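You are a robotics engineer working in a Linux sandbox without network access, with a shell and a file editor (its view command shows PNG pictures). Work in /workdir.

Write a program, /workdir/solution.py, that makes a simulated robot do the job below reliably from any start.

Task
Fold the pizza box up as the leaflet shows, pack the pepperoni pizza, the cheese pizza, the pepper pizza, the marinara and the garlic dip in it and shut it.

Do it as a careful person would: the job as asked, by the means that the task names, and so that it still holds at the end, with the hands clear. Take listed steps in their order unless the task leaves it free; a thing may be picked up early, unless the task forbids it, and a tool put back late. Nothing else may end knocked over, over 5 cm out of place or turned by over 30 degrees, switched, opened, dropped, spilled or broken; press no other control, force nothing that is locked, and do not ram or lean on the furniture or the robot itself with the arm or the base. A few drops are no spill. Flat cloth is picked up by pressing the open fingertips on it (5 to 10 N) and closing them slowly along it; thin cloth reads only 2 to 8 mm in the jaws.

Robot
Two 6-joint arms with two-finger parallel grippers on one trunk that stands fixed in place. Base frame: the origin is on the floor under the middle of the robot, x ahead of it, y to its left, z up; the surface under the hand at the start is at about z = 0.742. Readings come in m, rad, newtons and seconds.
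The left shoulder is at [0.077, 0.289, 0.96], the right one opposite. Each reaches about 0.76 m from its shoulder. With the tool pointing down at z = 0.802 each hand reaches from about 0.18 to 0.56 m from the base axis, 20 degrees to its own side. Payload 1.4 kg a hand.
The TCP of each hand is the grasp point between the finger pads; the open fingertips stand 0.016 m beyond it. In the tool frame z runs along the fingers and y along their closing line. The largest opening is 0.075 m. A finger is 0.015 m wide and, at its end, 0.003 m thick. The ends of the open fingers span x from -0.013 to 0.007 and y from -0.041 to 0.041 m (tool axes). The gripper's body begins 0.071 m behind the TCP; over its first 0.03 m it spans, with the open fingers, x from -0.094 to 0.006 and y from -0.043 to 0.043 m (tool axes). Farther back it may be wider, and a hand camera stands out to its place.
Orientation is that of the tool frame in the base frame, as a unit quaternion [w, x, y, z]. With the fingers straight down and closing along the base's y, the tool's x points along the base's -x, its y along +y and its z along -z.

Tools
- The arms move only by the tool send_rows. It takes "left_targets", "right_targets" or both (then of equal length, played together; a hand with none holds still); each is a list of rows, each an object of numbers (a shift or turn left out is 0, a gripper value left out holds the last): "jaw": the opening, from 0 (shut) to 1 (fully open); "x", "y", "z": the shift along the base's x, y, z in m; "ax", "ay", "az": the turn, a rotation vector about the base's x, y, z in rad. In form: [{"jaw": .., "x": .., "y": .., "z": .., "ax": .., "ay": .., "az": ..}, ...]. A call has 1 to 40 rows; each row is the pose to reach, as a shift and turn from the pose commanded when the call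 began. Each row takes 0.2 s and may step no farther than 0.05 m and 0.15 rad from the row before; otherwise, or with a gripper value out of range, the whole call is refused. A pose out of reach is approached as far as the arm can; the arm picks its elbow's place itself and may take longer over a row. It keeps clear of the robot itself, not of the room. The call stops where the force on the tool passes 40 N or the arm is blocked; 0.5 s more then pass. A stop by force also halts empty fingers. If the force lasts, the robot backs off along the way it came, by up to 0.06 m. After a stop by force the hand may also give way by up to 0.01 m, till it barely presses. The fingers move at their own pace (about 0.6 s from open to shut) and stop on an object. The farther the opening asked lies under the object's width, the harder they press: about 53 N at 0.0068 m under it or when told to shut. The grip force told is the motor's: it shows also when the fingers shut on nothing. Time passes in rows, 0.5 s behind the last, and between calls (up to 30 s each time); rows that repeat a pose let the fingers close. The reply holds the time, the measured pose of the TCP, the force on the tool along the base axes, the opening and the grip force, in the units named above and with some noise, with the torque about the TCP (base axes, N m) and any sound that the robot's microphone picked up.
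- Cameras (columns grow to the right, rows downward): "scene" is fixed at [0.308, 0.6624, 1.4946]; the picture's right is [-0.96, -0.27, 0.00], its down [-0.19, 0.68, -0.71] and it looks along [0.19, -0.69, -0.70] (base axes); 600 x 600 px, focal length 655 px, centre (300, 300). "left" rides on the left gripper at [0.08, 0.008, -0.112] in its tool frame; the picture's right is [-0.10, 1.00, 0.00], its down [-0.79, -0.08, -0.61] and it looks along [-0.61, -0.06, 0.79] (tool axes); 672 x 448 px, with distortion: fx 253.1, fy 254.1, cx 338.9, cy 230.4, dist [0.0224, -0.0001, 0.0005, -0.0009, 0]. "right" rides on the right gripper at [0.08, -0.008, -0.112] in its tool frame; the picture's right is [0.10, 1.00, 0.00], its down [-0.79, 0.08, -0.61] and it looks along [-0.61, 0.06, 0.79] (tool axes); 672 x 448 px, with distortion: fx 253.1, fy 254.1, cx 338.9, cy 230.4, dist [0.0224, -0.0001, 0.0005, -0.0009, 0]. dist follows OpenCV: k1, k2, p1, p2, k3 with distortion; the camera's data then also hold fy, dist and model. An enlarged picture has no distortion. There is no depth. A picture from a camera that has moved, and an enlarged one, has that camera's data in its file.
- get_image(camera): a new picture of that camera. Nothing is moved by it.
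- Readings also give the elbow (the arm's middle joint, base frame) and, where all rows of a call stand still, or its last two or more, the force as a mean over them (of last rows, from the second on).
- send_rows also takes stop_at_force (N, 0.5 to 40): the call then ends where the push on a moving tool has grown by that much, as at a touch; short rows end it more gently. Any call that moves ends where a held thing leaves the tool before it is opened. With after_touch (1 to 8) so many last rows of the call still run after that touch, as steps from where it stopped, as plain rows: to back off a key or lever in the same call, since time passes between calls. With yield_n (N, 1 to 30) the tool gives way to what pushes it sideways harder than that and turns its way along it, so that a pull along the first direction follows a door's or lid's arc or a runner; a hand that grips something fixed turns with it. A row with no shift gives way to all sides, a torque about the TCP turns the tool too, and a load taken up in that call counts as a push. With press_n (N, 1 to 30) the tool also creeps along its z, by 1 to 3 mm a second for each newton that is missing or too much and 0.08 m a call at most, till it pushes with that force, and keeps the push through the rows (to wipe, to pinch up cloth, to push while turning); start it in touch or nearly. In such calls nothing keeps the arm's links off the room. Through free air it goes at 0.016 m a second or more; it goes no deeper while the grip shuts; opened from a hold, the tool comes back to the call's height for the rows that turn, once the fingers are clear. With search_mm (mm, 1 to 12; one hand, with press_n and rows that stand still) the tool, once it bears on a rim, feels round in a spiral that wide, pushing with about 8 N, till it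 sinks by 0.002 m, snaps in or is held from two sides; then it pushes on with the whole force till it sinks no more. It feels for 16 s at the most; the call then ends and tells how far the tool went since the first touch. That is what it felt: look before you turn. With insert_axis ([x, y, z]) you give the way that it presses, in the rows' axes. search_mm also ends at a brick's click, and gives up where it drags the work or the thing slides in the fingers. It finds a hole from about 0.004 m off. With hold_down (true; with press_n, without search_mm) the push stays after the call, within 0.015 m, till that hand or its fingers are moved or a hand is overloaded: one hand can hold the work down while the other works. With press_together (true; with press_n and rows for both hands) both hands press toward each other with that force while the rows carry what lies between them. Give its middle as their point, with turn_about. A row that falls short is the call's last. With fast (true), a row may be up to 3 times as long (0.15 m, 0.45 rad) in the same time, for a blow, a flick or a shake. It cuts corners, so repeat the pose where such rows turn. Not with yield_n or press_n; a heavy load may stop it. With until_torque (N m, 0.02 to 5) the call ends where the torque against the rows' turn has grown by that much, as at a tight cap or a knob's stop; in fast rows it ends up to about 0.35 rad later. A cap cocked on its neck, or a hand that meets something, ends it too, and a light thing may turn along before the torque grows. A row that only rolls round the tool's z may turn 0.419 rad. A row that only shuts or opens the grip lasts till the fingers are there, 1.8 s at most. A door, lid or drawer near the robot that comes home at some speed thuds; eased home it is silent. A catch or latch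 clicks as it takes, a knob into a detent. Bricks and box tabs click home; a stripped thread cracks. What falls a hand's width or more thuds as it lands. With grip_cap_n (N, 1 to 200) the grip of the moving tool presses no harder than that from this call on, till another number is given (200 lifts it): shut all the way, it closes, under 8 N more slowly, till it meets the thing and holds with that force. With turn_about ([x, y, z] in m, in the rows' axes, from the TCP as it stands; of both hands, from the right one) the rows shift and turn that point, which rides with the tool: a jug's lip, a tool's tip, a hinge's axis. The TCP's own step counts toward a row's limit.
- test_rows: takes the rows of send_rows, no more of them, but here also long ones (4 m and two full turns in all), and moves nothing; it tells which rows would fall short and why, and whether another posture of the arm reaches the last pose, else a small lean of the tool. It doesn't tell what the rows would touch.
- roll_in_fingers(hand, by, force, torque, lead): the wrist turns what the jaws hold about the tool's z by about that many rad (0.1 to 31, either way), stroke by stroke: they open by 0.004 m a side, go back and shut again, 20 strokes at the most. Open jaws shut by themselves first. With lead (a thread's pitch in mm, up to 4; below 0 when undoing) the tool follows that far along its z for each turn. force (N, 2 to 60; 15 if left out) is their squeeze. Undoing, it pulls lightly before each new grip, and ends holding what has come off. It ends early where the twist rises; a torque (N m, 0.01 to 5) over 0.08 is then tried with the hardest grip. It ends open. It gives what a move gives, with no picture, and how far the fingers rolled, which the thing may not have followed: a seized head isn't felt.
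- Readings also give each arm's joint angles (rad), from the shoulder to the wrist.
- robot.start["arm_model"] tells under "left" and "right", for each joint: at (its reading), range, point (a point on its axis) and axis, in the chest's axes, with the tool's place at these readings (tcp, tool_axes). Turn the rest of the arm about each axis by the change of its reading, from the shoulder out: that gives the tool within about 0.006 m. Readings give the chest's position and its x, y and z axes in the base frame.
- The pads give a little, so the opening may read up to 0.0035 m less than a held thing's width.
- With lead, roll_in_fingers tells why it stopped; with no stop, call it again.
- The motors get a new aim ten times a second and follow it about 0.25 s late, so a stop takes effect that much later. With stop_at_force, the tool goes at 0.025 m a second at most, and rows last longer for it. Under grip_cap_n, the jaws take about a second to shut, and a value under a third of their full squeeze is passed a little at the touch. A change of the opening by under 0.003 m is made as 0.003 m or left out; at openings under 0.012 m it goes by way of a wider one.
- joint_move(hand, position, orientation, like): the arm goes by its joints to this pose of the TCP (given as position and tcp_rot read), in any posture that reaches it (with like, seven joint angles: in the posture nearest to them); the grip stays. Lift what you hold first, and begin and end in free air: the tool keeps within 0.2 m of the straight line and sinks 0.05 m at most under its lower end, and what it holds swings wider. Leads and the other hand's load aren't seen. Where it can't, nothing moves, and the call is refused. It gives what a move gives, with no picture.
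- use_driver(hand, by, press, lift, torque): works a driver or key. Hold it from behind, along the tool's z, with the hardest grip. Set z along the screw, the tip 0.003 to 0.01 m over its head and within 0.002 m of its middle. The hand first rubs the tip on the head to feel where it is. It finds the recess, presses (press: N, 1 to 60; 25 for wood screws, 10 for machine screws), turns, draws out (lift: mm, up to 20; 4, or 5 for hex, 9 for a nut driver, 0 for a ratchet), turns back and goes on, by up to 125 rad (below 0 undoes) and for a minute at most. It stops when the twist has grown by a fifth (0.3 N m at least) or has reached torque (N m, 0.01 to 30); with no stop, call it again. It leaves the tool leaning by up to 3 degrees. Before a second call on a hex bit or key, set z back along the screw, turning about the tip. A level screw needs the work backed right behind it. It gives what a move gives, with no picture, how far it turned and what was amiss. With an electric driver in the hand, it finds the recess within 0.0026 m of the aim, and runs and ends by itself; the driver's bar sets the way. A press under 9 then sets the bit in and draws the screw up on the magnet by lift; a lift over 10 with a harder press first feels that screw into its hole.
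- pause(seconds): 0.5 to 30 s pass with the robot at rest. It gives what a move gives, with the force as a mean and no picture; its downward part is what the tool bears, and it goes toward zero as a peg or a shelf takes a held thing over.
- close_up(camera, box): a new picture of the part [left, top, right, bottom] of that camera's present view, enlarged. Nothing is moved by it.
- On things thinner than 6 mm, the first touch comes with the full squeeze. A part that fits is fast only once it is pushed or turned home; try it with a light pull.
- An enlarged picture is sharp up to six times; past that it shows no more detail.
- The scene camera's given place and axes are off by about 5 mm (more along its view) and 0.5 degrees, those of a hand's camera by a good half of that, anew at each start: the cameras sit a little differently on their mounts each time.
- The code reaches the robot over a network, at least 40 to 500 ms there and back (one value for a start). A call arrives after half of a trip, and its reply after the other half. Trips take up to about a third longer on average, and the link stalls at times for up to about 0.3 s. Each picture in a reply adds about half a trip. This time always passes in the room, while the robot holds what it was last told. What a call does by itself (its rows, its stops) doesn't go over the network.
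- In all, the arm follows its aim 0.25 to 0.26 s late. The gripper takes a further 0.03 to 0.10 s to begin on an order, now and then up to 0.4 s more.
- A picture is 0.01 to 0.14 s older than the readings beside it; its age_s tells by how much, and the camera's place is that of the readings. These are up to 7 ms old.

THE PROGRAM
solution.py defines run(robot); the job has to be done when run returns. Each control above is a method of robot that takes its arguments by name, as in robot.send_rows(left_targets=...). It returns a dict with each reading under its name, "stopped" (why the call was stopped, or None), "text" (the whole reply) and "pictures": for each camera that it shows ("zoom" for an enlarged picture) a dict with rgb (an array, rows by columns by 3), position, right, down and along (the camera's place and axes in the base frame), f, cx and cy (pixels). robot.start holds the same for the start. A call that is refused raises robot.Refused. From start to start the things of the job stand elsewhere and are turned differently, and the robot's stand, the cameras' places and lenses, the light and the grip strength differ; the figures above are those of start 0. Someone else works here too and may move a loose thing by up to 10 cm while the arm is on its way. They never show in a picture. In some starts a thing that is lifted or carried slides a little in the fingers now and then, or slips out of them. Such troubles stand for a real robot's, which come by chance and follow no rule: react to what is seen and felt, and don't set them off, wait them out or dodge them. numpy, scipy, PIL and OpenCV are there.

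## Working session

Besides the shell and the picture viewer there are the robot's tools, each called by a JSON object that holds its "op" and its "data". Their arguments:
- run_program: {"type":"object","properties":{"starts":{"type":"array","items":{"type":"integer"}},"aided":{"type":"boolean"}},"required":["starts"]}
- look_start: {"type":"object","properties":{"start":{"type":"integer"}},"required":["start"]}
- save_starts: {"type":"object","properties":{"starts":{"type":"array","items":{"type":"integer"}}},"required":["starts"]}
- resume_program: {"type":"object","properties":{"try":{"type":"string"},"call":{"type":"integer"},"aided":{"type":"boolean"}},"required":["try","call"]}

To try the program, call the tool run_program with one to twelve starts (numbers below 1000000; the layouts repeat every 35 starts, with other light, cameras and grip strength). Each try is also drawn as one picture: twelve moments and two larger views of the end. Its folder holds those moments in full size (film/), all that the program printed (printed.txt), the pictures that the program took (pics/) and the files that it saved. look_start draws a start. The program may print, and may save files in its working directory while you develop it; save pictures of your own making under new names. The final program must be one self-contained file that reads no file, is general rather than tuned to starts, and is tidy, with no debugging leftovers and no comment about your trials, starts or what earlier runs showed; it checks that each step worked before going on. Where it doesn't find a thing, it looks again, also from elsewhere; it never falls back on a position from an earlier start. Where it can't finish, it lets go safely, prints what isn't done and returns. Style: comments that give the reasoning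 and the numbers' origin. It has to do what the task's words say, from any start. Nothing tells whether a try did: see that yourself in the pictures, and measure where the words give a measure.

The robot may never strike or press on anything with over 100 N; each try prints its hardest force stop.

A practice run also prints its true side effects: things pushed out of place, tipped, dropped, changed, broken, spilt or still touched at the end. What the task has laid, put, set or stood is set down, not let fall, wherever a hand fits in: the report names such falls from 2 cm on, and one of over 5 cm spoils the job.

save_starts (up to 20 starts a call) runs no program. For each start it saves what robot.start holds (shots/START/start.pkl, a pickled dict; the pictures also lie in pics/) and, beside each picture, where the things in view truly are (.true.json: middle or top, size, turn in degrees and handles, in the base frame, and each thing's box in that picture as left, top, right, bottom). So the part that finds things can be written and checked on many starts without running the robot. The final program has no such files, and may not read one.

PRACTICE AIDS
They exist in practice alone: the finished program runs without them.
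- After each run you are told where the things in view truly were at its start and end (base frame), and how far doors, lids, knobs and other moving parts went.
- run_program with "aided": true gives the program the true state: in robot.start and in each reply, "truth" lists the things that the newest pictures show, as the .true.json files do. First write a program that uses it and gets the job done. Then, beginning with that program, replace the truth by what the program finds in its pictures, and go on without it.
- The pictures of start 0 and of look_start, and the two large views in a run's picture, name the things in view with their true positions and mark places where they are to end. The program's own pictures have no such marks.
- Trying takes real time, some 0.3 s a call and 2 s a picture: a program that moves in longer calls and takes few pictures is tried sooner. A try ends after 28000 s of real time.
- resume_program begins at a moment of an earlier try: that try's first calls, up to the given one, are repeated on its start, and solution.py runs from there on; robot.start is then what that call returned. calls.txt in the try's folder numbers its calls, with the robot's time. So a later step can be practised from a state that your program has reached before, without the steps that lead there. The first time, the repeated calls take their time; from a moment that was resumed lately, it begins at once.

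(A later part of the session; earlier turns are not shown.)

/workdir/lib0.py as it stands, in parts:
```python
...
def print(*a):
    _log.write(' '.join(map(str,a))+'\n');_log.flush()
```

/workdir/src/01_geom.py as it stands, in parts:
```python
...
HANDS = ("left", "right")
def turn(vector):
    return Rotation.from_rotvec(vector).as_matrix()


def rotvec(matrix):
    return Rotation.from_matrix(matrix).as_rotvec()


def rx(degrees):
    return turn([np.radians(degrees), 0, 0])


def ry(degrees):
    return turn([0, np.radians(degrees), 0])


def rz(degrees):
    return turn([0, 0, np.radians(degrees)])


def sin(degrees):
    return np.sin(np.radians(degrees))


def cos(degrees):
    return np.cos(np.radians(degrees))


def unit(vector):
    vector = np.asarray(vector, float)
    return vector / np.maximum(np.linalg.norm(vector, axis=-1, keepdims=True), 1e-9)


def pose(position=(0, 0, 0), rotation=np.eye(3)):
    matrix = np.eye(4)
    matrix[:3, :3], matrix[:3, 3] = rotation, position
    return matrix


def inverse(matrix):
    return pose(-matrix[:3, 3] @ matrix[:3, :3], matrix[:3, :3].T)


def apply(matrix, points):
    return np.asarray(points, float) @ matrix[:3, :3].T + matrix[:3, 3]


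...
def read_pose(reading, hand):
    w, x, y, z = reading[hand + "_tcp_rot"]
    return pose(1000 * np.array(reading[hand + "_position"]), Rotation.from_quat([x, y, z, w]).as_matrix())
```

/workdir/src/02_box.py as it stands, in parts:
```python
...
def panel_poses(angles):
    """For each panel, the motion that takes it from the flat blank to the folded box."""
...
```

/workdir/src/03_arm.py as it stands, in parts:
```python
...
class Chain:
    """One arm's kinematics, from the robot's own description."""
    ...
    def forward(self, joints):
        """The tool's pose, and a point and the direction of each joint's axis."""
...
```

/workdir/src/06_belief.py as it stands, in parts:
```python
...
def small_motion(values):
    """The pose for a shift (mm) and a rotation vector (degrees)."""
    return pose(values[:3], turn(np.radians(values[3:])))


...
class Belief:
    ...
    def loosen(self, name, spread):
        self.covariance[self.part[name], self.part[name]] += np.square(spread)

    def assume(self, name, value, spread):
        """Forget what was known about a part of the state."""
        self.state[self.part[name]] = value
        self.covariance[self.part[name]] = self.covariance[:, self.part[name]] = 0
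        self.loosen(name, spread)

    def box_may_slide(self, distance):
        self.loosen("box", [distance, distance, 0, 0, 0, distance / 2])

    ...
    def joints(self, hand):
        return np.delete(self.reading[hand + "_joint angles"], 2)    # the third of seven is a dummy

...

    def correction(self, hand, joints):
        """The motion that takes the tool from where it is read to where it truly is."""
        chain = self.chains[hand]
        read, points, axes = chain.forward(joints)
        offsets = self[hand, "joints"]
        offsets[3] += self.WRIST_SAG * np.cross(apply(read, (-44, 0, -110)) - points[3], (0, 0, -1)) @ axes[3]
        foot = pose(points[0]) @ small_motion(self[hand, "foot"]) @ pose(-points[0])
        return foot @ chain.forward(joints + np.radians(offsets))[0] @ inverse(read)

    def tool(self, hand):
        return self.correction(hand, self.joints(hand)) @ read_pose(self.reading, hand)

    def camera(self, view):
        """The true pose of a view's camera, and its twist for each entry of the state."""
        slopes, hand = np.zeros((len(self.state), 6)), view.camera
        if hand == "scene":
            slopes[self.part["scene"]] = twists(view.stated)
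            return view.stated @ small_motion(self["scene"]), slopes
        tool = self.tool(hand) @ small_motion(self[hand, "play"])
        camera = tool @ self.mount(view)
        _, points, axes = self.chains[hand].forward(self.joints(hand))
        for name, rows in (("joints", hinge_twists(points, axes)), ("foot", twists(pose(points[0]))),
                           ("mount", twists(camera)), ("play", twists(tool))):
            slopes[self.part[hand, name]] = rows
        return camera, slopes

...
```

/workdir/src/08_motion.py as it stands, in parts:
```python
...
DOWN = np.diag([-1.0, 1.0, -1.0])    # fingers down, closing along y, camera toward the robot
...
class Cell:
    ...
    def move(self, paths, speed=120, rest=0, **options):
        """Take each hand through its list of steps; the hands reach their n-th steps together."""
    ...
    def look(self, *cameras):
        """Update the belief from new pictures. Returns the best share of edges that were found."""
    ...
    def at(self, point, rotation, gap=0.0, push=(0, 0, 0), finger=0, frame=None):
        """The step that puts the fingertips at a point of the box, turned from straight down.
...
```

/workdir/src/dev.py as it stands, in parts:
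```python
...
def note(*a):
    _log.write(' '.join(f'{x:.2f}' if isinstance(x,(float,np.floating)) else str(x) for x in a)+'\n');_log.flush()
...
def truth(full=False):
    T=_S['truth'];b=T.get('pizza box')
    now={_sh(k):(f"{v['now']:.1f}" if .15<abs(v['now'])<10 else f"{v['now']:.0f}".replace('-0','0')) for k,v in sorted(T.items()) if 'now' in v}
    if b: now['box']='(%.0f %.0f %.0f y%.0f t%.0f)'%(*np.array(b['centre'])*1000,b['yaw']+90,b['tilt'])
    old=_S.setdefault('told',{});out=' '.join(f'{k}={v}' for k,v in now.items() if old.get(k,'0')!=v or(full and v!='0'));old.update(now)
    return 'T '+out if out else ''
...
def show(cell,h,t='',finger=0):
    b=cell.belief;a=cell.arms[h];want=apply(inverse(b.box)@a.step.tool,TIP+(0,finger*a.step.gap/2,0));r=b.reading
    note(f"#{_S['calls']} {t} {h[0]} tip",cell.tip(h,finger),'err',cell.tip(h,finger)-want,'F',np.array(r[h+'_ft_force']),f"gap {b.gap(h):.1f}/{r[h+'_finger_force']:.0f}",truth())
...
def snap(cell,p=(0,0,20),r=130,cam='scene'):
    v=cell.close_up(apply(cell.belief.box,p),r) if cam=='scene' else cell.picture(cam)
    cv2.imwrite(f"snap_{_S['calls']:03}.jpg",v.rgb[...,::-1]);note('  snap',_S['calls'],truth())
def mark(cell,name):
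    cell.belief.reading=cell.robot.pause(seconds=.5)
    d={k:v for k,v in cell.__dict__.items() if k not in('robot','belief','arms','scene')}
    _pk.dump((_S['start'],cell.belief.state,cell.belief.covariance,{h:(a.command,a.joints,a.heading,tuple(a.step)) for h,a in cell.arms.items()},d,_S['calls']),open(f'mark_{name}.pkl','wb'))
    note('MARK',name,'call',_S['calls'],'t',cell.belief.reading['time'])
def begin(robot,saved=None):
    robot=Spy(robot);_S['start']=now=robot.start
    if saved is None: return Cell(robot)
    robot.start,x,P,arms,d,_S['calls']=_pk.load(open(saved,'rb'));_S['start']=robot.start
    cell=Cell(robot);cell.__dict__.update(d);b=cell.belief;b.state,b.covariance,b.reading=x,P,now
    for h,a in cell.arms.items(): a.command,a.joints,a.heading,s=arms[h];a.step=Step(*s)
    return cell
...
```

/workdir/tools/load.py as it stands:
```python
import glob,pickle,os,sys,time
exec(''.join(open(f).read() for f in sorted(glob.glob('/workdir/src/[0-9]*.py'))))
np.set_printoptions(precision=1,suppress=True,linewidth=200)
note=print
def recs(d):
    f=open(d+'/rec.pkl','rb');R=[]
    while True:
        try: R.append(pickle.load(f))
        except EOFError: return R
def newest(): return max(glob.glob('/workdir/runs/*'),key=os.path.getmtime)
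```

```bash
cd /workdir && ./last 3 0.45 'fit*'
```

```text
runs/015_start10
  look 036_right q=0.98 E [ 381.  -164.7  738.8   -2.5] L=27 T L=28 box=(382 -167 737 y-3 t0)
#38 pinch r tip [  0.2 116.9  16.5] err [ 0.2 -0.3 10. ] F [1.8 0.5 4.3] gap 22.1/13 T L=42
#39 up r tip [-1.2 86.  33.7] err [-1.2 -5.5  0.7] F [ 1.1  0.4 -0.3] gap 3.2/12 T L=86 box=(381 -175 737 y-3 t0)
#40 90 r tip [-1.4 85.5 33.3] err [-1.4 -6.   0.3] F [1.  0.  1.3] gap 2.5/23 T L=88 box=(381 -174 737 y-3 t0)
[-0.13, -0.01, 0.04]
#41 free r tip [ -0.9 109.9  15.3] err [-0.9 -0.9 -0.7] F [-1.2 -0.7  1.2] gap 61.2/0 T L=44 box=(382 -188 737 y-3 t0)
[0.02, -0.03, 0.03]
  look 042_right q=0.98 E [ 380.4 -184.7  738.8   -3.1] L=44 T L=44 box=(382 -188 737 y-3 t0)
  TEXT stopped in row 3 (right hand): the held thing left the tool; the commanded pose is now the measured one
STOPPED stopped in row 3 (right hand): the held thing left the tool; the commanded pose is now the measured one []
#44 105 r tip [-1.1 83.5 23.3] err [-1.1 -1.6 -0.4] F [0.9 1.1 0.7] gap 2.5/23 T L=104 R=0.3 box=(383 -189 737 y-3 t0)
[-0.19, 0.08, 0.03]
#45 free r tip [ -0.4 103.1  23. ] err [-0.4 -0.8  1. ] F [-1.8 -0.4  1. ] gap 51.7/0 T L=53 box=(384 -200 737 y-3 t0)
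[0.01, 0.01, 0.02]
  look 046_right q=0.96 E [ 382.4 -197.2  738.8   -3.3] L=53 T L=53 box=(384 -200 737 y-3 t0)
#48 120 r tip [-0.7 80.8 23.1] err [-0.7  1.8  2.2] F [0.6 1.6 0.3] gap 2.5/17 T L=117 R=1.2 box=(385 -202 741 y-4 t2)
[-0.1, 0.04, 0.01]
#49 free r tip [-0.3 94.5 25.6] err [-0.3 -0.2  0.8] F [-1.9 -2.2  1. ] gap 45.1/0 T L=61 box=(385 -216 737 y-4 t0)
[-0.01, 0.0, 0.04]
  look 050_right q=0.97 E [ 383.9 -212.5  738.8   -3.4] L=61 T L=61 box=(385 -216 737 y-4 t0)
#52 135 r tip [-0.6 74.4 17.1] err [-0.6  0.6  0.4] F [-0.3  0.7  1.1] gap 2.5/20 T front=0.2 L=134 lfe=-0.2 R=0.3 box=(385 -218 737 y-4 t0)
[-0.08, 0.02, 0.0]
#53 free r tip [-0.5 87.4 24.3] err [-0.5  0.2 -0.1] F [-1.6 -0.7  0.1] gap 43.3/0 T L=71 R=0 box=(385 -221 737 y-4 t0)
[0.02, -0.02, 0.05]
  look 054_right q=0.96 E [ 383.6 -217.2  738.9   -3.6] L=71 T front=0.2 L=71 lfe=-0.2 box=(385 -221 737 y-4 t0)
#56 150 r tip [ 2.2 71.7 17. ] err [2.2 1.9 5.8] F [-0.6  1.   3.9] gap 4.0/18 T front=0 L=144 lbe=-14 lfe=-14 R=0.5 box=(384 -222 738 y-4 t0)
[-0.47, 0.06, -0.01]
#57 free r tip [-0.4 81.9 21.2] err [-0.4  0.9 -0.8] F [-0.4 -0.5 -0.4] gap 43.2/0 T L=87 lbe=-1.6 lfe=-1.4 R=0.2 box=(384 -224 737 y-4 t0)
[0.02, -0.04, 0.0]
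  look 058_right q=0.86 E [ 382.2 -221.5  738.9   -3.7] L=118 T L=87 lbe=-1.6 lfe=-1.4 R=0.2 box=(384 -224 737 y-4 t0)
later T lbe=-1.5
later 
0
```

```bash
cd /workdir
cat > exp.py <<'E'
def run(robot):
    cell=begin(robot,'/workdir/m.pkl');b=cell.belief;at=cell.at
    b.box_may_slide(3);cell.look('right')
    def w(a,t,h=17,gap=0,room=0):
        g=h/np.tan(np.radians(a-t))+3/sin(a-t)
        e=np.array([0,91.5+50*cos(a)+1.5*sin(a),50*sin(a)])+rx(t)@(0,-g/2,-h)
        return at(e,rx(t),gap=min(75,g+room) if room else 0)
    cur=28
    for a,wait,reps in ((110,0,1),(110,25,1),(110,0,5),(135,0,1),(135,25,1)):
        cell.move({'right':[w(cur,0,room=14)]},speed=80,rest=1)
        cell.move({'right':[w(x,0) for x in np.linspace(cur,90,7)]},speed=60,rest=1,grip_cap_n=20)
        for k in range(reps):
            cell.move({'right':[w(x,x-90) for x in np.arange(90,a+1,5)]},speed=120,rest=1);show(cell,'right',(a,wait,reps));note(b.reading['right_moment'])
            if wait:b.reading=cell.robot.pause(seconds=wait);note(b.reading['right_moment'],truth())
            cell.move({'right':[w(x,x-90) for x in np.arange(a,79,-5)]},speed=120)
        cell.move({'right':[w(x,0,room=8) for x in (80,70,60,50)]+[w(50,0,room=30)]},speed=80,rest=2);show(cell,'right','free')
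        b.box_may_slide(5);b.assume('left',65,15);cell.look('right');cur=b['left']
    cell.robot.pause(seconds=30);note('later',truth())
    mark(cell,'up')
E
./mk
```

```text
(no output)
```

{"op": "resume_program", "data": {"try": "012_start10", "call": 35, "aided": true}}

```text
start 10: the program ran to its end; ended at 205 s after 43 calls; force stops 0; side effects: none; picture: runs/016_start10/film.png
truly, at the start (base frame, m): pizza box middle [0.381, -0.158, 0.737], turned -94.0 degrees; pepperoni pizza middle [0.582, 0.08, 0.753], turned -96.0 degrees; pizza box inside top [0.383, -0.158, 0.738], turned -94.0 degrees; cheese pizza middle [0.509, 0.088, 0.753], turned -94.0 degrees; pepper pizza middle [0.435, 0.096, 0.753], turned -97.0 degrees; marinara middle [0.368, 0.144, 0.754], turned -96.0 degrees; garlic dip middle [0.359, 0.065, 0.754], turned -96.0 degrees; orange t-shirt middle [0.399, 0.347, 0.762], its own corners (two of the hem, then the upper outer ends) [[0.416, 0.289, 0.741], [0.373, 0.32, 0.737], [0.434, 0.352, 0.736], [0.254, 0.362, 0.742]], the middle of its top edge [0.366, 0.391, 0.737], 20% lying open; pizza box left front ear middle [0.286, -0.036, 0.737], turned to -0.0 degrees (shut 90.0, open 0.0); pizza box wall top middle [0.252, -0.15, 0.737], turned to -0.0 degrees (shut 90.0, open 0.0); pizza box front wall middle [0.28, -0.152, 0.737], turned to -0.0 degrees (shut 90.0, open 0.0); pizza box inner wall middle [0.225, -0.148, 0.737], turned to 0.0 degrees (shut 90.0, open 0.0); wooden serving board middle [0.468, 0.093, 0.739], turned -96.0 degrees; pizza box left side middle [0.388, -0.042, 0.737], turned to 0.0 degrees (shut 90.0, open 0.0); pizza box right front ear middle [0.271, -0.268, 0.737], turned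 to -0.0 degrees (shut 90.0, open 0.0); yo-yo middle [0.592, 0.209, 0.751], turned -96.0 degrees
truly, at the end (base frame, m): pizza box middle [0.396, -0.175, 0.737], turned -92.0 degrees; pepperoni pizza middle [0.582, 0.08, 0.753], turned -96.0 degrees; pizza box inside top [0.398, -0.175, 0.738], turned -92.0 degrees; cheese pizza middle [0.509, 0.088, 0.753], turned -94.0 degrees; pepper pizza middle [0.435, 0.096, 0.753], turned -97.0 degrees; marinara middle [0.368, 0.144, 0.754], turned -96.0 degrees; garlic dip middle [0.359, 0.065, 0.754], turned -96.0 degrees; pizza box left side middle [0.4, -0.076, 0.76], turned to 72.6 degrees (shut 90.0, open 0.0); pizza box left front ear middle [0.297, -0.073, 0.76], turned to -0.6 degrees (shut 90.0, open 0.0); pizza box left back ear middle [0.5, -0.079, 0.76], turned to -0.6 degrees (shut 90.0, open 0.0); pizza box front wall middle [0.295, -0.172, 0.737], turned to 0.3 degrees (shut 90.0, open 0.0); pizza box back wall middle [0.498, -0.179, 0.737], turned to -0.0 degrees (shut 90.0, open 0.0); wooden serving board middle [0.468, 0.093, 0.739], turned -96.0 degrees; pizza box wall top middle [0.267, -0.171, 0.737], turned to -0.0 degrees (shut 90.0, open 0.0); pizza box inner wall middle [0.24, -0.17, 0.737], turned to -0.0 degrees (shut 90.0, open 0.0); pizza box left lid wing middle [0.6, -0.076, 0.737], turned to 0.0 degrees (shut 90.0, open 0.0)
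truly, parts that move: pizza box left front ear turns from 90 (shut) to 0 (open) degrees: -0 at the start, -0.6 to -0 on the way, -0.6 at the end; pizza box wall top turns from 90 (shut) to 0 (open) degrees: -0 at the start, -0 to -0 on the way, -0 at the end; pizza box front wall turns from 90 (shut) to 0 (open) degrees: -0 at the start, -0 to 0.5 on the way, 0.3 at the end; pizza box inner wall turns from 90 (shut) to 0 (open) degrees: 0 at the start, 0 to 0 on the way, -0 at the end; pizza box left side turns from 90 (shut) to 0 (open) degrees: 0 at the start, 0 to 134.8 on the way, 72.6 at the end; pizza box right front ear turns from 90 (shut) to 0 (open) degrees: -0 at the start, -0 to 0.3 on the way, 0.3 at the end; pizza box left back ear turns from 90 (shut) to 0 (open) degrees: 0 at the start, -0.6 to 0 on the way, -0.6 at the end; pizza box back wall turns from 90 (shut) to 0 (open) degrees: -0 at the start, -1 to 0.2 on the way, -0 at the end
```

```bash
cd /workdir && ./last 3 0.45 'fit*'
```

```text
runs/016_start10
  look 036_right q=0.98 E [ 381.  -164.7  738.8   -2.5] L=27 T L=28 box=(382 -167 737 y-3 t0)
#39 (110, 0, 1) r tip [ 0.  80.2 30.5] err [ 0. -0.  0.] F [1.9 0.2 1.6] gap 2.4/30 T L=109 R=0.8 box=(384 -168 737 y-3 t0)
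[-0.18, -0.09, -0.07]
#41 free r tip [ -0.3 120.1  23.1] err [-0.3  4.4  1.8] F [-0.1 -0.6  0.4] gap 48.1/0 T L=54 box=(383 -176 737 y-2 t0)
  look 042_right q=0.97 E [ 381.3 -172.8  738.8   -2.2] L=54 T L=54 box=(383 -176 737 y-2 t0)
#45 (110, 25, 1) r tip [-1.5 81.5 30.8] err [-1.5  1.2  0.3] F [0.9 1.4 0.1] gap 2.5/22 T back=0.2 L=110 box=(384 -174 737 y-3 t0)
[-0.14, -0.03, -0.04]
[-0.13, -0.01, 0.0] T back=0
#48 free r tip [ -1.4 119.7  21.2] err [-1.4  4.  -0.1] F [-1.5 -2.   0.6] gap 48.6/0 T L=64 box=(384 -176 737 y-2 t0)
  look 049_right q=0.96 E [ 382.2 -173.3  738.8   -1.5] L=64 T L=64 box=(384 -176 737 y-2 t0)
#52 (110, 0, 5) r tip [-2.8 82.1 29.8] err [-2.8  1.9 -0.7] F [2.3 0.4 0.9] gap 2.5/23 T back=-0.3 front=0.2 L=110 R=0.7 box=(387 -174 737 y-2 t0)
[-0.12, 0.11, 0.02]
#54 (110, 0, 5) r tip [-1.8 82.2 29.5] err [-1.8  1.9 -0.9] F [ 1.8 -0.1  0.3] gap 2.5/23 T back=0 front=0.3 box=(388 -174 737 y-2 t0)
[-0.11, 0.09, 0.0]
#56 (110, 0, 5) r tip [-1.7 82.3 29.6] err [-1.7  2.1 -0.9] F [ 0.6 -0.6  2. ] gap 2.5/22 
[-0.11, -0.16, -0.05]
#58 (110, 0, 5) r tip [-0.9 82.6 30.1] err [-0.9  2.3 -0.4] F [ 0.9  0.6 -0.1] gap 2.5/23 T back=0.2 box=(389 -173 737 y-2 t0)
[-0.1, -0.02, -0.04]
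#60 (110, 0, 5) r tip [-0.8 83.2 29.8] err [-0.8  3.  -0.7] F [1.6 1.2 1.4] gap 2.5/23 T back=0 box=(390 -173 737 y-2 t0)
[-0.08, -0.11, -0.04]
#62 free r tip [ -0.7 120.1  22.4] err [-0.7  4.4  1.1] F [-0.4 -0.3  0.4] gap 47.7/0 T front=0.2 L=64 box=(390 -180 737 y-2 t0)
  look 063_right q=0.97 E [ 389.  -176.3  738.8   -1.4] L=64 T front=0.2 L=64 box=(390 -180 737 y-2 t0)
#66 (135, 0, 1) r tip [-1.1 69.8 23.8] err [-1.1  1.6  1.5] F [-0.1  0.2  1. ] gap 2.5/23 T front=0 L=135 lbe=-0.4 lfe=-0.4 rfe=0.2 box=(392 -178 737 y-2 t0)
[-0.11, 0.05, 0.0]
#68 free r tip [ -0.2 118.9  21.9] err [-0.2  3.2  0.6] F [-1.  -0.3  1.4] gap 48.4/0 T front=0.3 L=70 lbe=-0.6 lfe=-0.6 box=(392 -179 737 y-2 t0)
  look 069_right q=0.97 E [ 390.2 -175.9  738.8   -1.5] L=70 T front=0.3 L=70 lbe=-0.6 lfe=-0.6 box=(392 -179 737 y-2 t0)
#72 (135, 25, 1) r tip [-2.2 69.2 22.1] err [-2.2  1.1 -0.2] F [0.  0.6 1.2] gap 2.5/23 T L=135 rfe=0.3 box=(395 -180 737 y-3 t0)
[-0.12, -0.02, -0.02]
[-0.11, 0.04, -0.02] 
#75 free r tip [ -1.2 119.8  21.9] err [-1.2  4.1  0.6] F [-0.8 -0.2  1.3] gap 47.9/0 T L=73 box=(396 -175 737 y-2 t0)
  look 076_right q=0.97 E [ 394.9 -171.6  738.8   -1.7] L=72 T front=0.3 L=73 lbe=-0.6 lfe=-0.6 box=(396 -175 737 y-2 t0)
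later 
MARK up call 78 t 204.70
0
```

```bash
cd /workdir
cp runs/016_start10/mark_up.pkl m.pkl
cat > exp.py <<'E'
def run(robot):
    cell=begin(robot,'/workdir/m.pkl');b=cell.belief;at=cell.at
    cell.move({'right':[at((0,115,70),rx(0),gap=50),at((0,-30,70),rx(25)),at((0,-30,1.5),rx(25))]},speed=100)
    cell.move({'right':[at((0,-30,1.5),rx(25),push=(0,0,-15))]},speed=60)
    R=rx(-25)
    cell.move({'left':[at((-60,150,90),R)]},speed=120)
    b.box_may_slide(3);cell.look('left','right')
    for name,s,top,wait in (('left front ear',-1,135,0),('left back ear',1,165,0),('left front ear',-1,165,25)):
        def w(a,up=0):
            F=panel_poses({**b.angles,name:a})[name];n=F[:3,2]
            return at(apply(F,(s*(73.5+42),91.5+30,-6))+(0,0,up),R,push=n*min(max(a,0)/90,1)*(up==0))
        a0=b[name]-20
        cell.move({'left':[w(a0,50),w(a0)]},speed=100)
        cell.move({'left':[w(a) for a in np.linspace(a0,top,12)]},speed=60,rest=2);show(cell,'left',name)
        if wait:b.reading=cell.robot.pause(seconds=wait)
        snap(cell,cam='left')
        cell.move({'left':[w(a) for a in np.linspace(top,50,6)]+[w(50,50)]},speed=100);show(cell,'left','free')
        b.box_may_slide(3);b.assume(name,70,15);b.loosen('left',4);cell.look('left','right')
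    mark(cell,'ears')
E
./mk
```

```text
(no output)
```

{"op": "resume_program", "data": {"try": "016_start10", "call": 78, "aided": true}}

```text
start 10: the program ran to its end; ended at 270 s after 25 calls; force stops 1, the hardest at 41 N; side effects: none; picture: runs/017_start10/film.png
truly, at the start (base frame, m): pizza box middle [0.381, -0.158, 0.737], turned -94.0 degrees; pepperoni pizza middle [0.582, 0.08, 0.753], turned -96.0 degrees; pizza box inside top [0.383, -0.158, 0.738], turned -94.0 degrees; cheese pizza middle [0.509, 0.088, 0.753], turned -94.0 degrees; pepper pizza middle [0.435, 0.096, 0.753], turned -97.0 degrees; marinara middle [0.368, 0.144, 0.754], turned -96.0 degrees; garlic dip middle [0.359, 0.065, 0.754], turned -96.0 degrees; orange t-shirt middle [0.399, 0.347, 0.762], its own corners (two of the hem, then the upper outer ends) [[0.416, 0.289, 0.741], [0.373, 0.32, 0.737], [0.434, 0.352, 0.736], [0.254, 0.362, 0.742]], the middle of its top edge [0.366, 0.391, 0.737], 20% lying open; pizza box left front ear middle [0.286, -0.036, 0.737], turned to -0.0 degrees (shut 90.0, open 0.0); pizza box wall top middle [0.252, -0.15, 0.737], turned to -0.0 degrees (shut 90.0, open 0.0); pizza box front wall middle [0.28, -0.152, 0.737], turned to -0.0 degrees (shut 90.0, open 0.0); pizza box inner wall middle [0.225, -0.148, 0.737], turned to 0.0 degrees (shut 90.0, open 0.0); wooden serving board middle [0.468, 0.093, 0.739], turned -96.0 degrees; pizza box left side middle [0.388, -0.042, 0.737], turned to 0.0 degrees (shut 90.0, open 0.0); pizza box right front ear middle [0.271, -0.268, 0.737], turned to -0.0 degrees (shut 90.0, open 0.0); yo-yo middle [0.592, 0.209, 0.751], turned -96.0 degrees
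truly, at the end (base frame, m): pizza box middle [0.387, -0.178, 0.737], turned -89.0 degrees; pepperoni pizza middle [0.582, 0.08, 0.753], turned -96.0 degrees; pizza box inside top [0.389, -0.178, 0.738], turned -89.0 degrees; cheese pizza middle [0.509, 0.088, 0.753], turned -94.0 degrees; pepper pizza middle [0.435, 0.096, 0.753], turned -97.0 degrees; marinara middle [0.368, 0.144, 0.754], turned -96.0 degrees; garlic dip middle [0.359, 0.065, 0.754], turned -96.0 degrees; pizza box left front ear middle [0.283, -0.084, 0.761], turned to 8.3 degrees (shut 90.0, open 0.0); pizza box right side middle [0.39, -0.295, 0.737], turned to 0.8 degrees (shut 90.0, open 0.0); pizza box back wall middle [0.489, -0.176, 0.737], turned to -0.0 degrees (shut 90.0, open 0.0); pizza box left side middle [0.385, -0.078, 0.76], turned to 67.6 degrees (shut 90.0, open 0.0); pizza box front wall middle [0.286, -0.181, 0.737], turned to 0.0 degrees (shut 90.0, open 0.0); pizza box right back ear middle [0.491, -0.292, 0.737], turned to 0.2 degrees (shut 90.0, open 0.0); pizza box wall top middle [0.258, -0.181, 0.737], turned to -0.0 degrees (shut 90.0, open 0.0); pizza box right front ear middle [0.287, -0.297, 0.737], turned to -0.0 degrees (shut 90.0, open 0.0); pizza box inner wall middle [0.231, -0.182, 0.737], turned to 0.0 degrees (shut 90.0, open 0.0)
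truly, parts that move: pizza box left front ear turns from 90 (shut) to 0 (open) degrees: -0 at the start, -0.6 to 23.7 on the way, 8.3 at the end; pizza box wall top turns from 90 (shut) to 0 (open) degrees: -0 at the start, -0 to -0 on the way, -0 at the end; pizza box front wall turns from 90 (shut) to 0 (open) degrees: -0 at the start, -0 to 0.5 on the way, 0 at the end; pizza box inner wall turns from 90 (shut) to 0 (open) degrees: 0 at the start, 0 to 0 on the way, 0 at the end; pizza box left side turns from 90 (shut) to 0 (open) degrees: 0 at the start, 0 to 134.8 on the way, 67.6 at the end; pizza box right front ear turns from 90 (shut) to 0 (open) degrees: -0 at the start, -0 to 0.6 on the way, -0 at the end; pizza box left back ear turns from 90 (shut) to 0 (open) degrees: 0 at the start, -0.6 to 0 on the way, -0.6 at the end; pizza box back wall turns from 90 (shut) to 0 (open) degrees: -0 at the start, -1 to 0.2 on the way, -0 at the end
```

```bash
cd /workdir && ./last 4 0.45 'snap*' 'fit*'
```

```text
runs/017_start10
  look 082_left q=0.91 E [ 392.9 -171.3  738.7   -1.7] L=72 T front=0.3 L=73 lfe=-0.6 R=0.7 rbe=0.2 rfe=0.6 box=(396 -174 737 y-2 t0)
  look 083_right q=0.97 E [ 394.8 -172.7  737.2   -1.7] L=72 T front=0.3 L=73 lfe=-0.6 R=0.7 rbe=0.2 rfe=0.6 box=(396 -174 737 y-2 t0)
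#85 left front ear l tip [-89.3  87.4  34.5] err [-41.3  19.2  -4.4] F [-5.7  4.7  2.3] gap 0.0/38 T front=0 L=95 lfe=24 box=(403 -176 737 y-4 t0)
  snap 86 
#87 free l tip [-103.    72.9   84.1] err [ 2.1 -0.6 -3.1] F [ 0.3  0.  -0.4] gap 0.0/37 T L=80 lfe=8.6
  look 088_left q=0.91 E [ 400.7 -174.   737.9   -3.9] L=79 lfe=92 T L=80 lfe=8.6 R=0.7 rbe=0.2 rfe=0.6 box=(403 -176 737 y-4 t0)
  look 089_right q=0.79 E [ 400.3 -173.4  738.2   -3.8] L=79 lfe=92 T L=80 lfe=8.6 R=0.7 rbe=0.2 rfe=0.6 box=(403 -176 737 y-4 t0)
#91 left back ear l tip [ 15.2 100.1 -11.6] err [-19.3  19.2 -44.2] F [ 6.7  1.6 27.4] gap 0.0/38 T lbe=-0.6 lfe=8.3
  snap 92 
STOPPED stopped in row 4 (left hand): the force on the tool passed its limit at 41 N (the readings are from after the stop); the commanded pose is now the measured one []
#93 free l tip [15.7 89.1 -1.8] err [0. 0. 0.] F [1.6 7.5 8.5] gap 0.0/0 T box=(403 -187 737 y-6 t0)
  look 094_left q=0.71 E [ 401.3 -178.2  738.    -5.6] L=85 lbe=70 lfe=92 T L=80 lbe=-0.6 lfe=8.3 R=0.7 rbe=0.2 rfe=0.6 box=(403 -187 737 y-6 t0)
  look 095_right q=0.71 E [ 401.7 -181.9  738.2   -5.5] L=83 lbe=87 lfe=92 T L=80 lbe=-0.6 lfe=8.3 R=0.7 rbe=0.2 rfe=0.6 box=(403 -187 737 y-6 t0)
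#97 left front ear l tip [-35.2  92.2  19.8] err [ -0.7  13.3 -12.1] F [-1.4  0.2  0.3] gap 0.0/0 T L=68 R=0.8 rfe=0 box=(387 -178 737 y1 t0)
  snap 99 
#100 free l tip [-106.7   79.5   68. ] err [ -1.6  12.3 -15.4] F [-0.4 -0.1  0. ] gap 0.0/0 
  look 101_left q=0.69 E [ 389.  -179.8  738.1   -0.4] L=75 lbe=87 lfe=87 T L=68 lfe=8.3 R=0.8 rbe=0.2 box=(387 -178 737 y1 t0)
  look 102_right q=0.73 E [ 386.1 -175.5  738.1    1.2] L=76 lbe=92 lfe=90 T L=68 lfe=8.3 R=0.8 rbe=0.2 box=(387 -178 737 y1 t0)
MARK ears call 103 t 270.00
56
```

View /workdir/v/m.png

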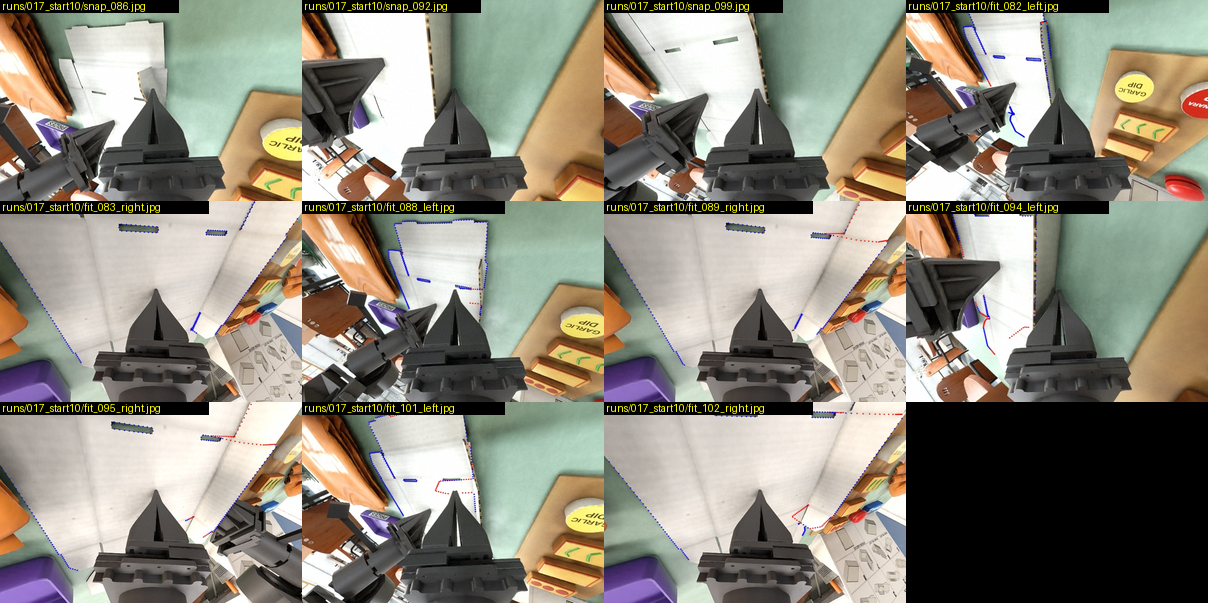

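```bash
cd /workdir
cat > /tmp/a.py <<'E'
exec(open('/workdir/tools/load.py').read())
import json
np.set_printoptions(precision=3)
s=pickle.load(open('/workdir/shots/0/start.pkl','rb'))
for h in HANDS:
    c=Chain(s,h);T,p,a=c.forward(np.zeros(6));print(T.round(2),p.round(1),a,np.degrees(c.limits).round(0).T,sep='\n')
np.set_printoptions(precision=0)
for k in range(20):
    T={}
    for f in glob.glob(f'/workdir/shots/{k}/pics/*.true.json'):
        d=json.load(open(f));d=d if isinstance(d,list) else d.get('things',d)
        for x in d:T[x['name']]=x
    g=lambda n:(np.r_[np.array(T[n]['centre'][:2])*1000,T[n]['yaw']+90] if n in T else None)
    print(k,g('pizza box'),g('pepperoni pizza'),g('garlic dip'),g('wooden serving board'),[(n[:6],g(n)) for n in T if 'tray' in n or 'stack' in n or 'folded' in n])
print({n:T[n].get('size') for n in T if 'pizza box' not in n})
E
python3 /tmp/a.py
```

```text
[[   1.      0.     -0.     63.94]
 [  -0.     -0.     -1.    133.62]
 [  -0.      1.     -0.   1542.87]
 [   0.      0.      0.      1.  ]]
[[  60.   300.   919. ]
 [  80.   299.9  959.9]
 [  80.   300.  1223.8]
 [  20.   299.9 1468.9]
 [ -19.5  300.  1542.8]
 [  20.   264.6 1542.9]]
[[ 0.  0. -1.]
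 [ 0.  1.  0.]
 [ 0.  1. -0.]
 [ 0.  1.  0.]
 [-1.  0.  0.]
 [ 0.  1.  0.]]
[[-148.  -88.    2.  -88.    2. -118.]
 [ 173.  118.  175.   88.  178.  118.]]
[[   1.      0.      0.     63.87]
 [  -0.     -0.      1.   -133.72]
 [   0.     -1.     -0.   1542.86]
 [   0.      0.      0.      1.  ]]
[[  59.8 -300.   919. ]
 [  79.8 -300.   959.9]
 [  79.8 -300.  1223.9]
 [  19.8 -300.  1468.9]
 [ -19.7 -300.  1542.9]
 [  19.8 -264.7 1542.9]]
[[ 0.  0.  1.]
 [ 0.  1.  0.]
 [ 0.  1.  0.]
 [ 0.  1. -0.]
 [ 1. -0.  0.]
 [ 0.  1. -0.]]
[[-148.  -88.    2.  -88.    2. -118.]
 [ 173.  118.  175.   88.  178.  118.]]
0 [ 313. -191.   -6.] [594.  25.  -3.] [372.  -1.  -4.] None []
1 [ 388. -152.   -3.] [556. 120.   0.] [335.  84.  -1.] None []
2 [ 453. -175.    3.] [572.  89.   6.] [356.  31.   5.] [458.  79.   5.] []
3 [ 332. -103.    1.] [594. 150.  -3.] [372. 125.  -4.] None []
4 [ 402. -183.    3.] [569.  97.   5.] [352.  40.   4.] [454.  88.   4.] []
5 [ 381. -106.   13.] [661. 173.   3.] [443. 126.   2.] None []
6 [ 375. -102.   -7.] [534. 157.   6.] [318.  98.   5.] None []
7 [ 356. -136.  -15.] [659.  75.  -3.] [437.  51.  -4.] None []
8 [ 366. -204.  -10.] [534.  52.  -1.] [313.  18.  -1.] None []
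9 [425. -95.  -7.] [621. 171.   6.] [406. 109.   6.] [507. 159.   6.] []
10 [ 381. -158.   -4.] [582.  80.  -6.] [359.  65.  -6.] [468.  93.  -6.] []
11 [408. -94.  -6.] [570. 160.  -1.] [349. 126.  -2.] [455. 163.  -2.] []
12 [350. -38.  -7.] [585. 218.   6.] [369. 157.   5.] [470. 207.   5.] []
13 [ 344. -100.  -10.] [632. 144.  -1.] [411. 110.  -1.] None []
14 [ 374. -145.   14.] [571. 135.   4.] [353.  84.   3.] [456. 129.   3.] []
15 [ 465. -183.    3.] [610. 110.   7.] [396.  46.   6.] [496.  97.   6.] []
16 [ 324. -105.   -3.] [617. 126.   1.] [397.  85.   0.] None []
17 [345. -76.   4.] [644. 163.   1.] [424. 120.   1.] None []
18 [ 407. -207.   -3.] [594.  42.   0.] [374.   3.   0.] None []
19 [456. -32.   6.] [563. 230.   2.] [344. 186.   1.] [448. 228.   1.] [('folded', array([ 378., -294.,    3.]))]
{'pepperoni pizza': [0.086, 0.042, 0.019], 'cheese pizza': [0.086, 0.042, 0.019], 'pepper pizza': [0.086, 0.042, 0.019], 'marinara': [0.045, 0.045, 0.021], 'garlic dip': [0.045, 0.045, 0.021], 'folded orange t-shirt': [0.215, 0.244, 0.021], 'wooden serving board': [0.17, 0.3, 0.008]}
```

```bash
cd /workdir && cat > src/03_arm.py <<'E'
# ---------------------------------------------------------------------------------------------
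# The arms: a turning base, three parallel hinges, and two wrist joints whose axes meet.
# ---------------------------------------------------------------------------------------------

TIP = np.array([1.0, 0.0, 16.0])    # the middle of the fingertips' ends, in the tool frame


class Chain:
    """One arm's kinematics, from the robot's own description."""

    def __init__(self, start, hand):
        model = start["arm_model"][hand]
        real = [i for i, axis in enumerate(model["axis"]) if any(axis)]
        chest = pose(1000 * np.array(start["chest position"]), np.array(start["chest axes"]).T)
        self.limits = np.array(model["range"])[real]
        self.points = apply(chest, 1000 * np.array(model["point"])[real])
        self.axes = unit(np.array(model["axis"])[real] @ chest[:3, :3].T)
        self.tool = chest @ pose(1000 * np.array(model["tcp"]), turn(rotvec(np.array(model["tool_axes"]).T)))
        # With all joints at zero the arm stands straight up and its axes lie along the base's.
        self.tool, self.points, axes = self.forward(-np.array(model["at"])[real])
        self.axes, self.tool[:3, :3] = axes.round(), self.tool[:3, :3].round()
        self.wrist = apply(inverse(self.tool), [self.points[5, 0], self.points[0, 1], self.points[5, 2]])

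    def forward(self, joints):
        """The tool's pose, and a point and the direction of each joint's axis."""
        moved, points, axes = np.eye(4), [], []
        for point, axis, rotation in zip(self.points, self.axes, turn(self.axes * joints[:, None])):
            points.append(apply(moved, point))
            axes.append(moved[:3, :3] @ axis)
            moved = moved @ pose(point - rotation @ point, rotation)
        return moved @ self.tool, np.array(points), np.array(axes)

    def solve(self, tool):
        """Joint angles for a tool pose, elbow up. Beyond its reach the elbow comes out bent backward."""
        wrist = apply(tool, self.wrist) - self.points[0]
        bearing = np.arctan2(wrist[1], wrist[0])
        rotation = turn([0, 0, -bearing]) @ tool[:3, :3] @ self.tool[:3, :3].T
        pointing = rotation @ self.tool[:3, 2]
        pitch = np.arctan2(pointing[0], pointing[2]) % (2 * np.pi)
        swing = np.arccos(np.clip(pointing @ self.tool[:3, 2], -1, 1))
        rest = turn(-swing * self.axes[4]) @ turn([0, -pitch, 0]) @ rotation
        # In the arm's plane, as complex numbers: the real part is up, the imaginary part outward.
        places = (self.points - self.points[0]) @ [1j, 0, 1]
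        upper, fore = places[2] - places[1], places[3] - places[2]
        goal = wrist[2] + 1j * np.hypot(*wrist[:2]) - (places[5] - places[3]) * np.exp(1j * pitch) - places[1]
        stretch = (abs(goal) ** 2 - abs(upper) ** 2 - abs(fore) ** 2) / (2 * abs(upper * fore))
        elbow = (np.arccos(max(stretch, -1)) if stretch < 1 else -np.arccosh(stretch)) - np.angle(fore / upper)
        shoulder = np.angle(goal / (upper + fore * np.exp(1j * elbow)))
        return np.array([bearing * self.axes[0, 2], shoulder, elbow, pitch - shoulder - elbow, swing,
                         np.arctan2(rest[0, 2], rest[0, 0])])

    def room(self, joints):
        """Degrees left before a joint's end, or before the elbow is straight (at 14 degrees)."""
        return min(np.degrees(min((joints - self.limits[:, 0]).min(), (self.limits[:, 1] - joints).min())),
                   (np.degrees(joints[2]) - 14) / 3)


E
cat > /tmp/a.py <<'E'
exec(open('/workdir/tools/load.py').read())
s=pickle.load(open('/workdir/shots/0/start.pkl','rb'))
C={h:Chain(s,h) for h in HANDS}
for h in HANDS:
    c=C[h];T=read_pose(s,h);t=time.time();q=c.solve(T);print(time.time()-t,np.degrees(q-np.delete(s[h+'_joint angles'],2)).round(2),(c.forward(q)[0]-T)[:3,3],c.wrist)
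def room(h,p,R):
    return C[h].room(C[h].solve(pose(p,R@DOWN)@pose(-TIP)))
def maxt(h,p,f):
    ok=[t for t in range(-60,91,2) if room(h,p,f(t))>4]
    return f'{min(ok):4d}..{max(ok):3d}' if ok else '    -    '
for title,h,f in (('right, tip to -y','right',lambda t:rx(-t)),('right, tip to -y, inplane 15','right',lambda t:rx(-t)@ry(-15)),('right, tip to -x, camera to -y','right',lambda t:ry(t)@rz(90)),('left, tip to -x, camera +y','left',lambda t:ry(t)@rz(-90)),('left, tip to -y','left',lambda t:rx(-t))):
    print(title,'x=',list(range(180,601,70)))
    for y in range(60,-361,-70): print(f'{y:5d}',*[maxt(h,(x,y,742),f) for x in range(180,601,70)])
E
python3 /tmp/a.py
```

```text
0.00016045570373535156 [ 0.  -0.1  0.  -0.   0.1 -0. ] [0.  0.  0.1] [ -44.     0.  -166.4]
8.845329284667969e-05 [-0.  -0.   0.  -0.  -0.1 -0. ] [-0.  0.  0.] [ -44.    -0.  -166.3]
right, tip to -y x= [180, 250, 320, 390, 460, 530, 600]
   60  -60.. 26  -60.. 22  -60.. 16  -60..  2  -60..-16  -60..-48     -    
  -10  -60.. 38  -60.. 34  -60.. 28  -60.. 18  -60..  0  -60..-34     -    
  -80  -60.. 50  -60.. 46  -60.. 40  -60.. 32  -60.. 16  -60..-20     -    
 -150  -60.. 62  -60.. 58  -60.. 52  -60.. 44  -60.. 30  -60.. -6     -    
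 -220  -60.. 74  -60.. 70  -60.. 64  -60.. 56  -60.. 44  -52.. 10     -    
 -290  -60.. 86  -60.. 80  -60.. 74  -60.. 68  -60.. 58  -34.. 28     -    
 -360  -60.. 90  -60.. 86  -60.. 82  -60.. 76  -48.. 70  -16.. 48     -    
right, tip to -y, inplane 15 x= [180, 250, 320, 390, 460, 530, 600]
   60  -56.. 30  -60.. 28  -60.. 24  -60.. 16  -60..  2  -60..-16  -60..-50
  -10  -50.. 42  -60.. 40  -60.. 38  -60.. 32  -60.. 18  -60.. -2  -60..-34
  -80  -32.. 54  -60.. 52  -60.. 50  -60.. 46  -60.. 36  -60.. 14  -60..-22
 -150  -18.. 66  -60.. 64  -60.. 62  -60.. 58  -60.. 52  -60.. 32  -60.. -8
 -220  -60.. 80  -60.. 76  -60.. 72  -60.. 70  -60.. 66  -60.. 52  -60.. 10
 -290  -60.. 90  -60.. 86  -60.. 82  -60.. 78  -60.. 78  -60.. 70  -36.. 30
 -360  -60.. 90  -60.. 90  -60.. 86  -60.. 86  -60.. 84  -56.. 82  -14.. 58
right, tip to -x, camera to -y x= [180, 250, 320, 390, 460, 530, 600]
   60  -60.. 44  -60.. 32  -60.. 18  -60..  2  -60..-14  -60..-30  -60..-46
  -10  -60.. 54  -60.. 42  -60.. 30  -60.. 18  -60..  2  -60..-14  -60..-30
  -80  -60.. 60  -60.. 48  -60.. 36  -60.. 26  -60.. 12  -60.. -4  -60..-18
 -150  -60.. 66  -60.. 54  -60.. 42  -60.. 30  -60.. 18  -60..  4  -60..-12
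 -220  -60.. 70  -36.. 56  -54.. 44  -58.. 34  -60.. 22  -60.. 10  -60.. -6
 -290  -60.. 74  -18.. 58  -34.. 46  -52.. 34  -60.. 24  -60.. 12  -60.. -4
 -360    0.. 74  -16.. 60  -32.. 46  -50.. 36  -58.. 24  -60.. 12  -60.. -2
left, tip to -x, camera +y x= [180, 250, 320, 390, 460, 530, 600]
   60  -60.. 58  -60.. 46  -60.. 36  -60.. 24  -60.. 10  -60.. -6  -60..-22
  -10  -60.. 52  -60.. 40  -60.. 28  -60.. 14  -60.. -2  -60..-18  -60..-34
  -80  -60.. 42  -60.. 28  -60.. 12  -60.. -4  -60..-18  -60..-34  -60..-54
 -150  -60.. 16  -60..  0  -60..-16  -60..-30  -60..-46     -         -    
 -220     -         -         -         -         -         -         -    
 -290     -         -         -         -         -         -         -    
 -360     -         -         -         -         -         -         -    
left, tip to -y x= [180, 250, 320, 390, 460, 530, 600]
   60  -46.. 66  -42.. 78  -36.. 84  -28.. 86  -10.. 90   24.. 90     -    
  -10  -34.. 62  -30.. 72  -24.. 80  -14.. 86    6.. 90   38.. 90     -    
  -80  -24.. 66  -18.. 74  -12.. 80    2.. 88   20.. 90   54.. 90     -    
 -150  -12.. 72   -6.. 78    4.. 84   18.. 90   36.. 90     -         -    
 -220    4.. 78   10.. 84   20.. 90   34.. 90   56.. 90     -         -    
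 -290   20.. 88   26.. 90   36.. 90   54.. 90     -         -         -    
 -360   38.. 90   46.. 90   60.. 84     -         -         -         -    
```

```bash
cd /workdir && python3 - <<'E'
import re
p='src/06_belief.py';s=open(p).read()
a=s.index('    def correction(');b=s.index('    def camera(self')
s=s[:a]+'''    def offsets(self, hand, joints):
        """By how much the joints truly stand beyond their readings."""
        offsets = self[hand, "joints"]
        offsets[3] += self.WRIST_SAG * (74 + 56 * np.sin(joints[4])) * np.sin(joints[1:4].sum())
        return np.radians(offsets)

    def foot(self, hand):
        """The motion that takes an arm's base from its stated pose to its true one."""
        point = self.chains[hand].points[0]
        return pose(point) @ small_motion(self[hand, "foot"]) @ pose(-point)

    def tool_at(self, hand, joints):
        """The tool's true pose at these joint readings."""
        return self.foot(hand) @ self.chains[hand].forward(joints + self.offsets(hand, joints))[0]

    def joints_for(self, hand, tool):
        joints = self.chains[hand].solve(inverse(self.foot(hand)) @ tool)
        return joints - self.offsets(hand, joints - self.offsets(hand, joints))

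    def tool(self, hand):
        return self.tool_at(hand, self.joints(hand))

'''+s[b:]
s=s.replace('''        return np.delete(self.reading[hand + "_joint angles"], 2)    # the third of seven is a dummy''','''        return self.chains[hand].solve(read_pose(self.reading, hand))    # finer than their own readings''')
open(p,'w').write(s)
E
cat > exp.py <<'E'
def run(robot):
    r=robot.start;p=np.array(r['right_position'])
    for yaw in (0,np.pi/2):
      for y,z in ((-.1,.76),(-.1,.80),(-.1,.85),(-.1,.9),(-.2,.76),(-.03,.76)):
        if y>-.05: robot.send_rows(left_targets=[{'y':.03*i} for i in range(1,5)])
        xs=np.arange(.30,.0,-.01)
        t=robot.test_rows(right_targets=[{'x':x-p[0],'y':y-p[1],'z':z-p[2],'az':yaw} for x in xs])
        note(yaw,y,z,t['text'][:190].replace('\n',' '))
    note(t.keys())
    robot.send_rows(right_targets=[{'x':.01*i,'z':-.008*i,'y':.005*i,'az':.14*i} for i in range(1,17)])
    cv2.imwrite('snap.jpg',np.asarray(robot.get_image(camera='right')['pictures']['right']['rgb'])[...,::-1])
E
./mk
```

```text
(no output)
```

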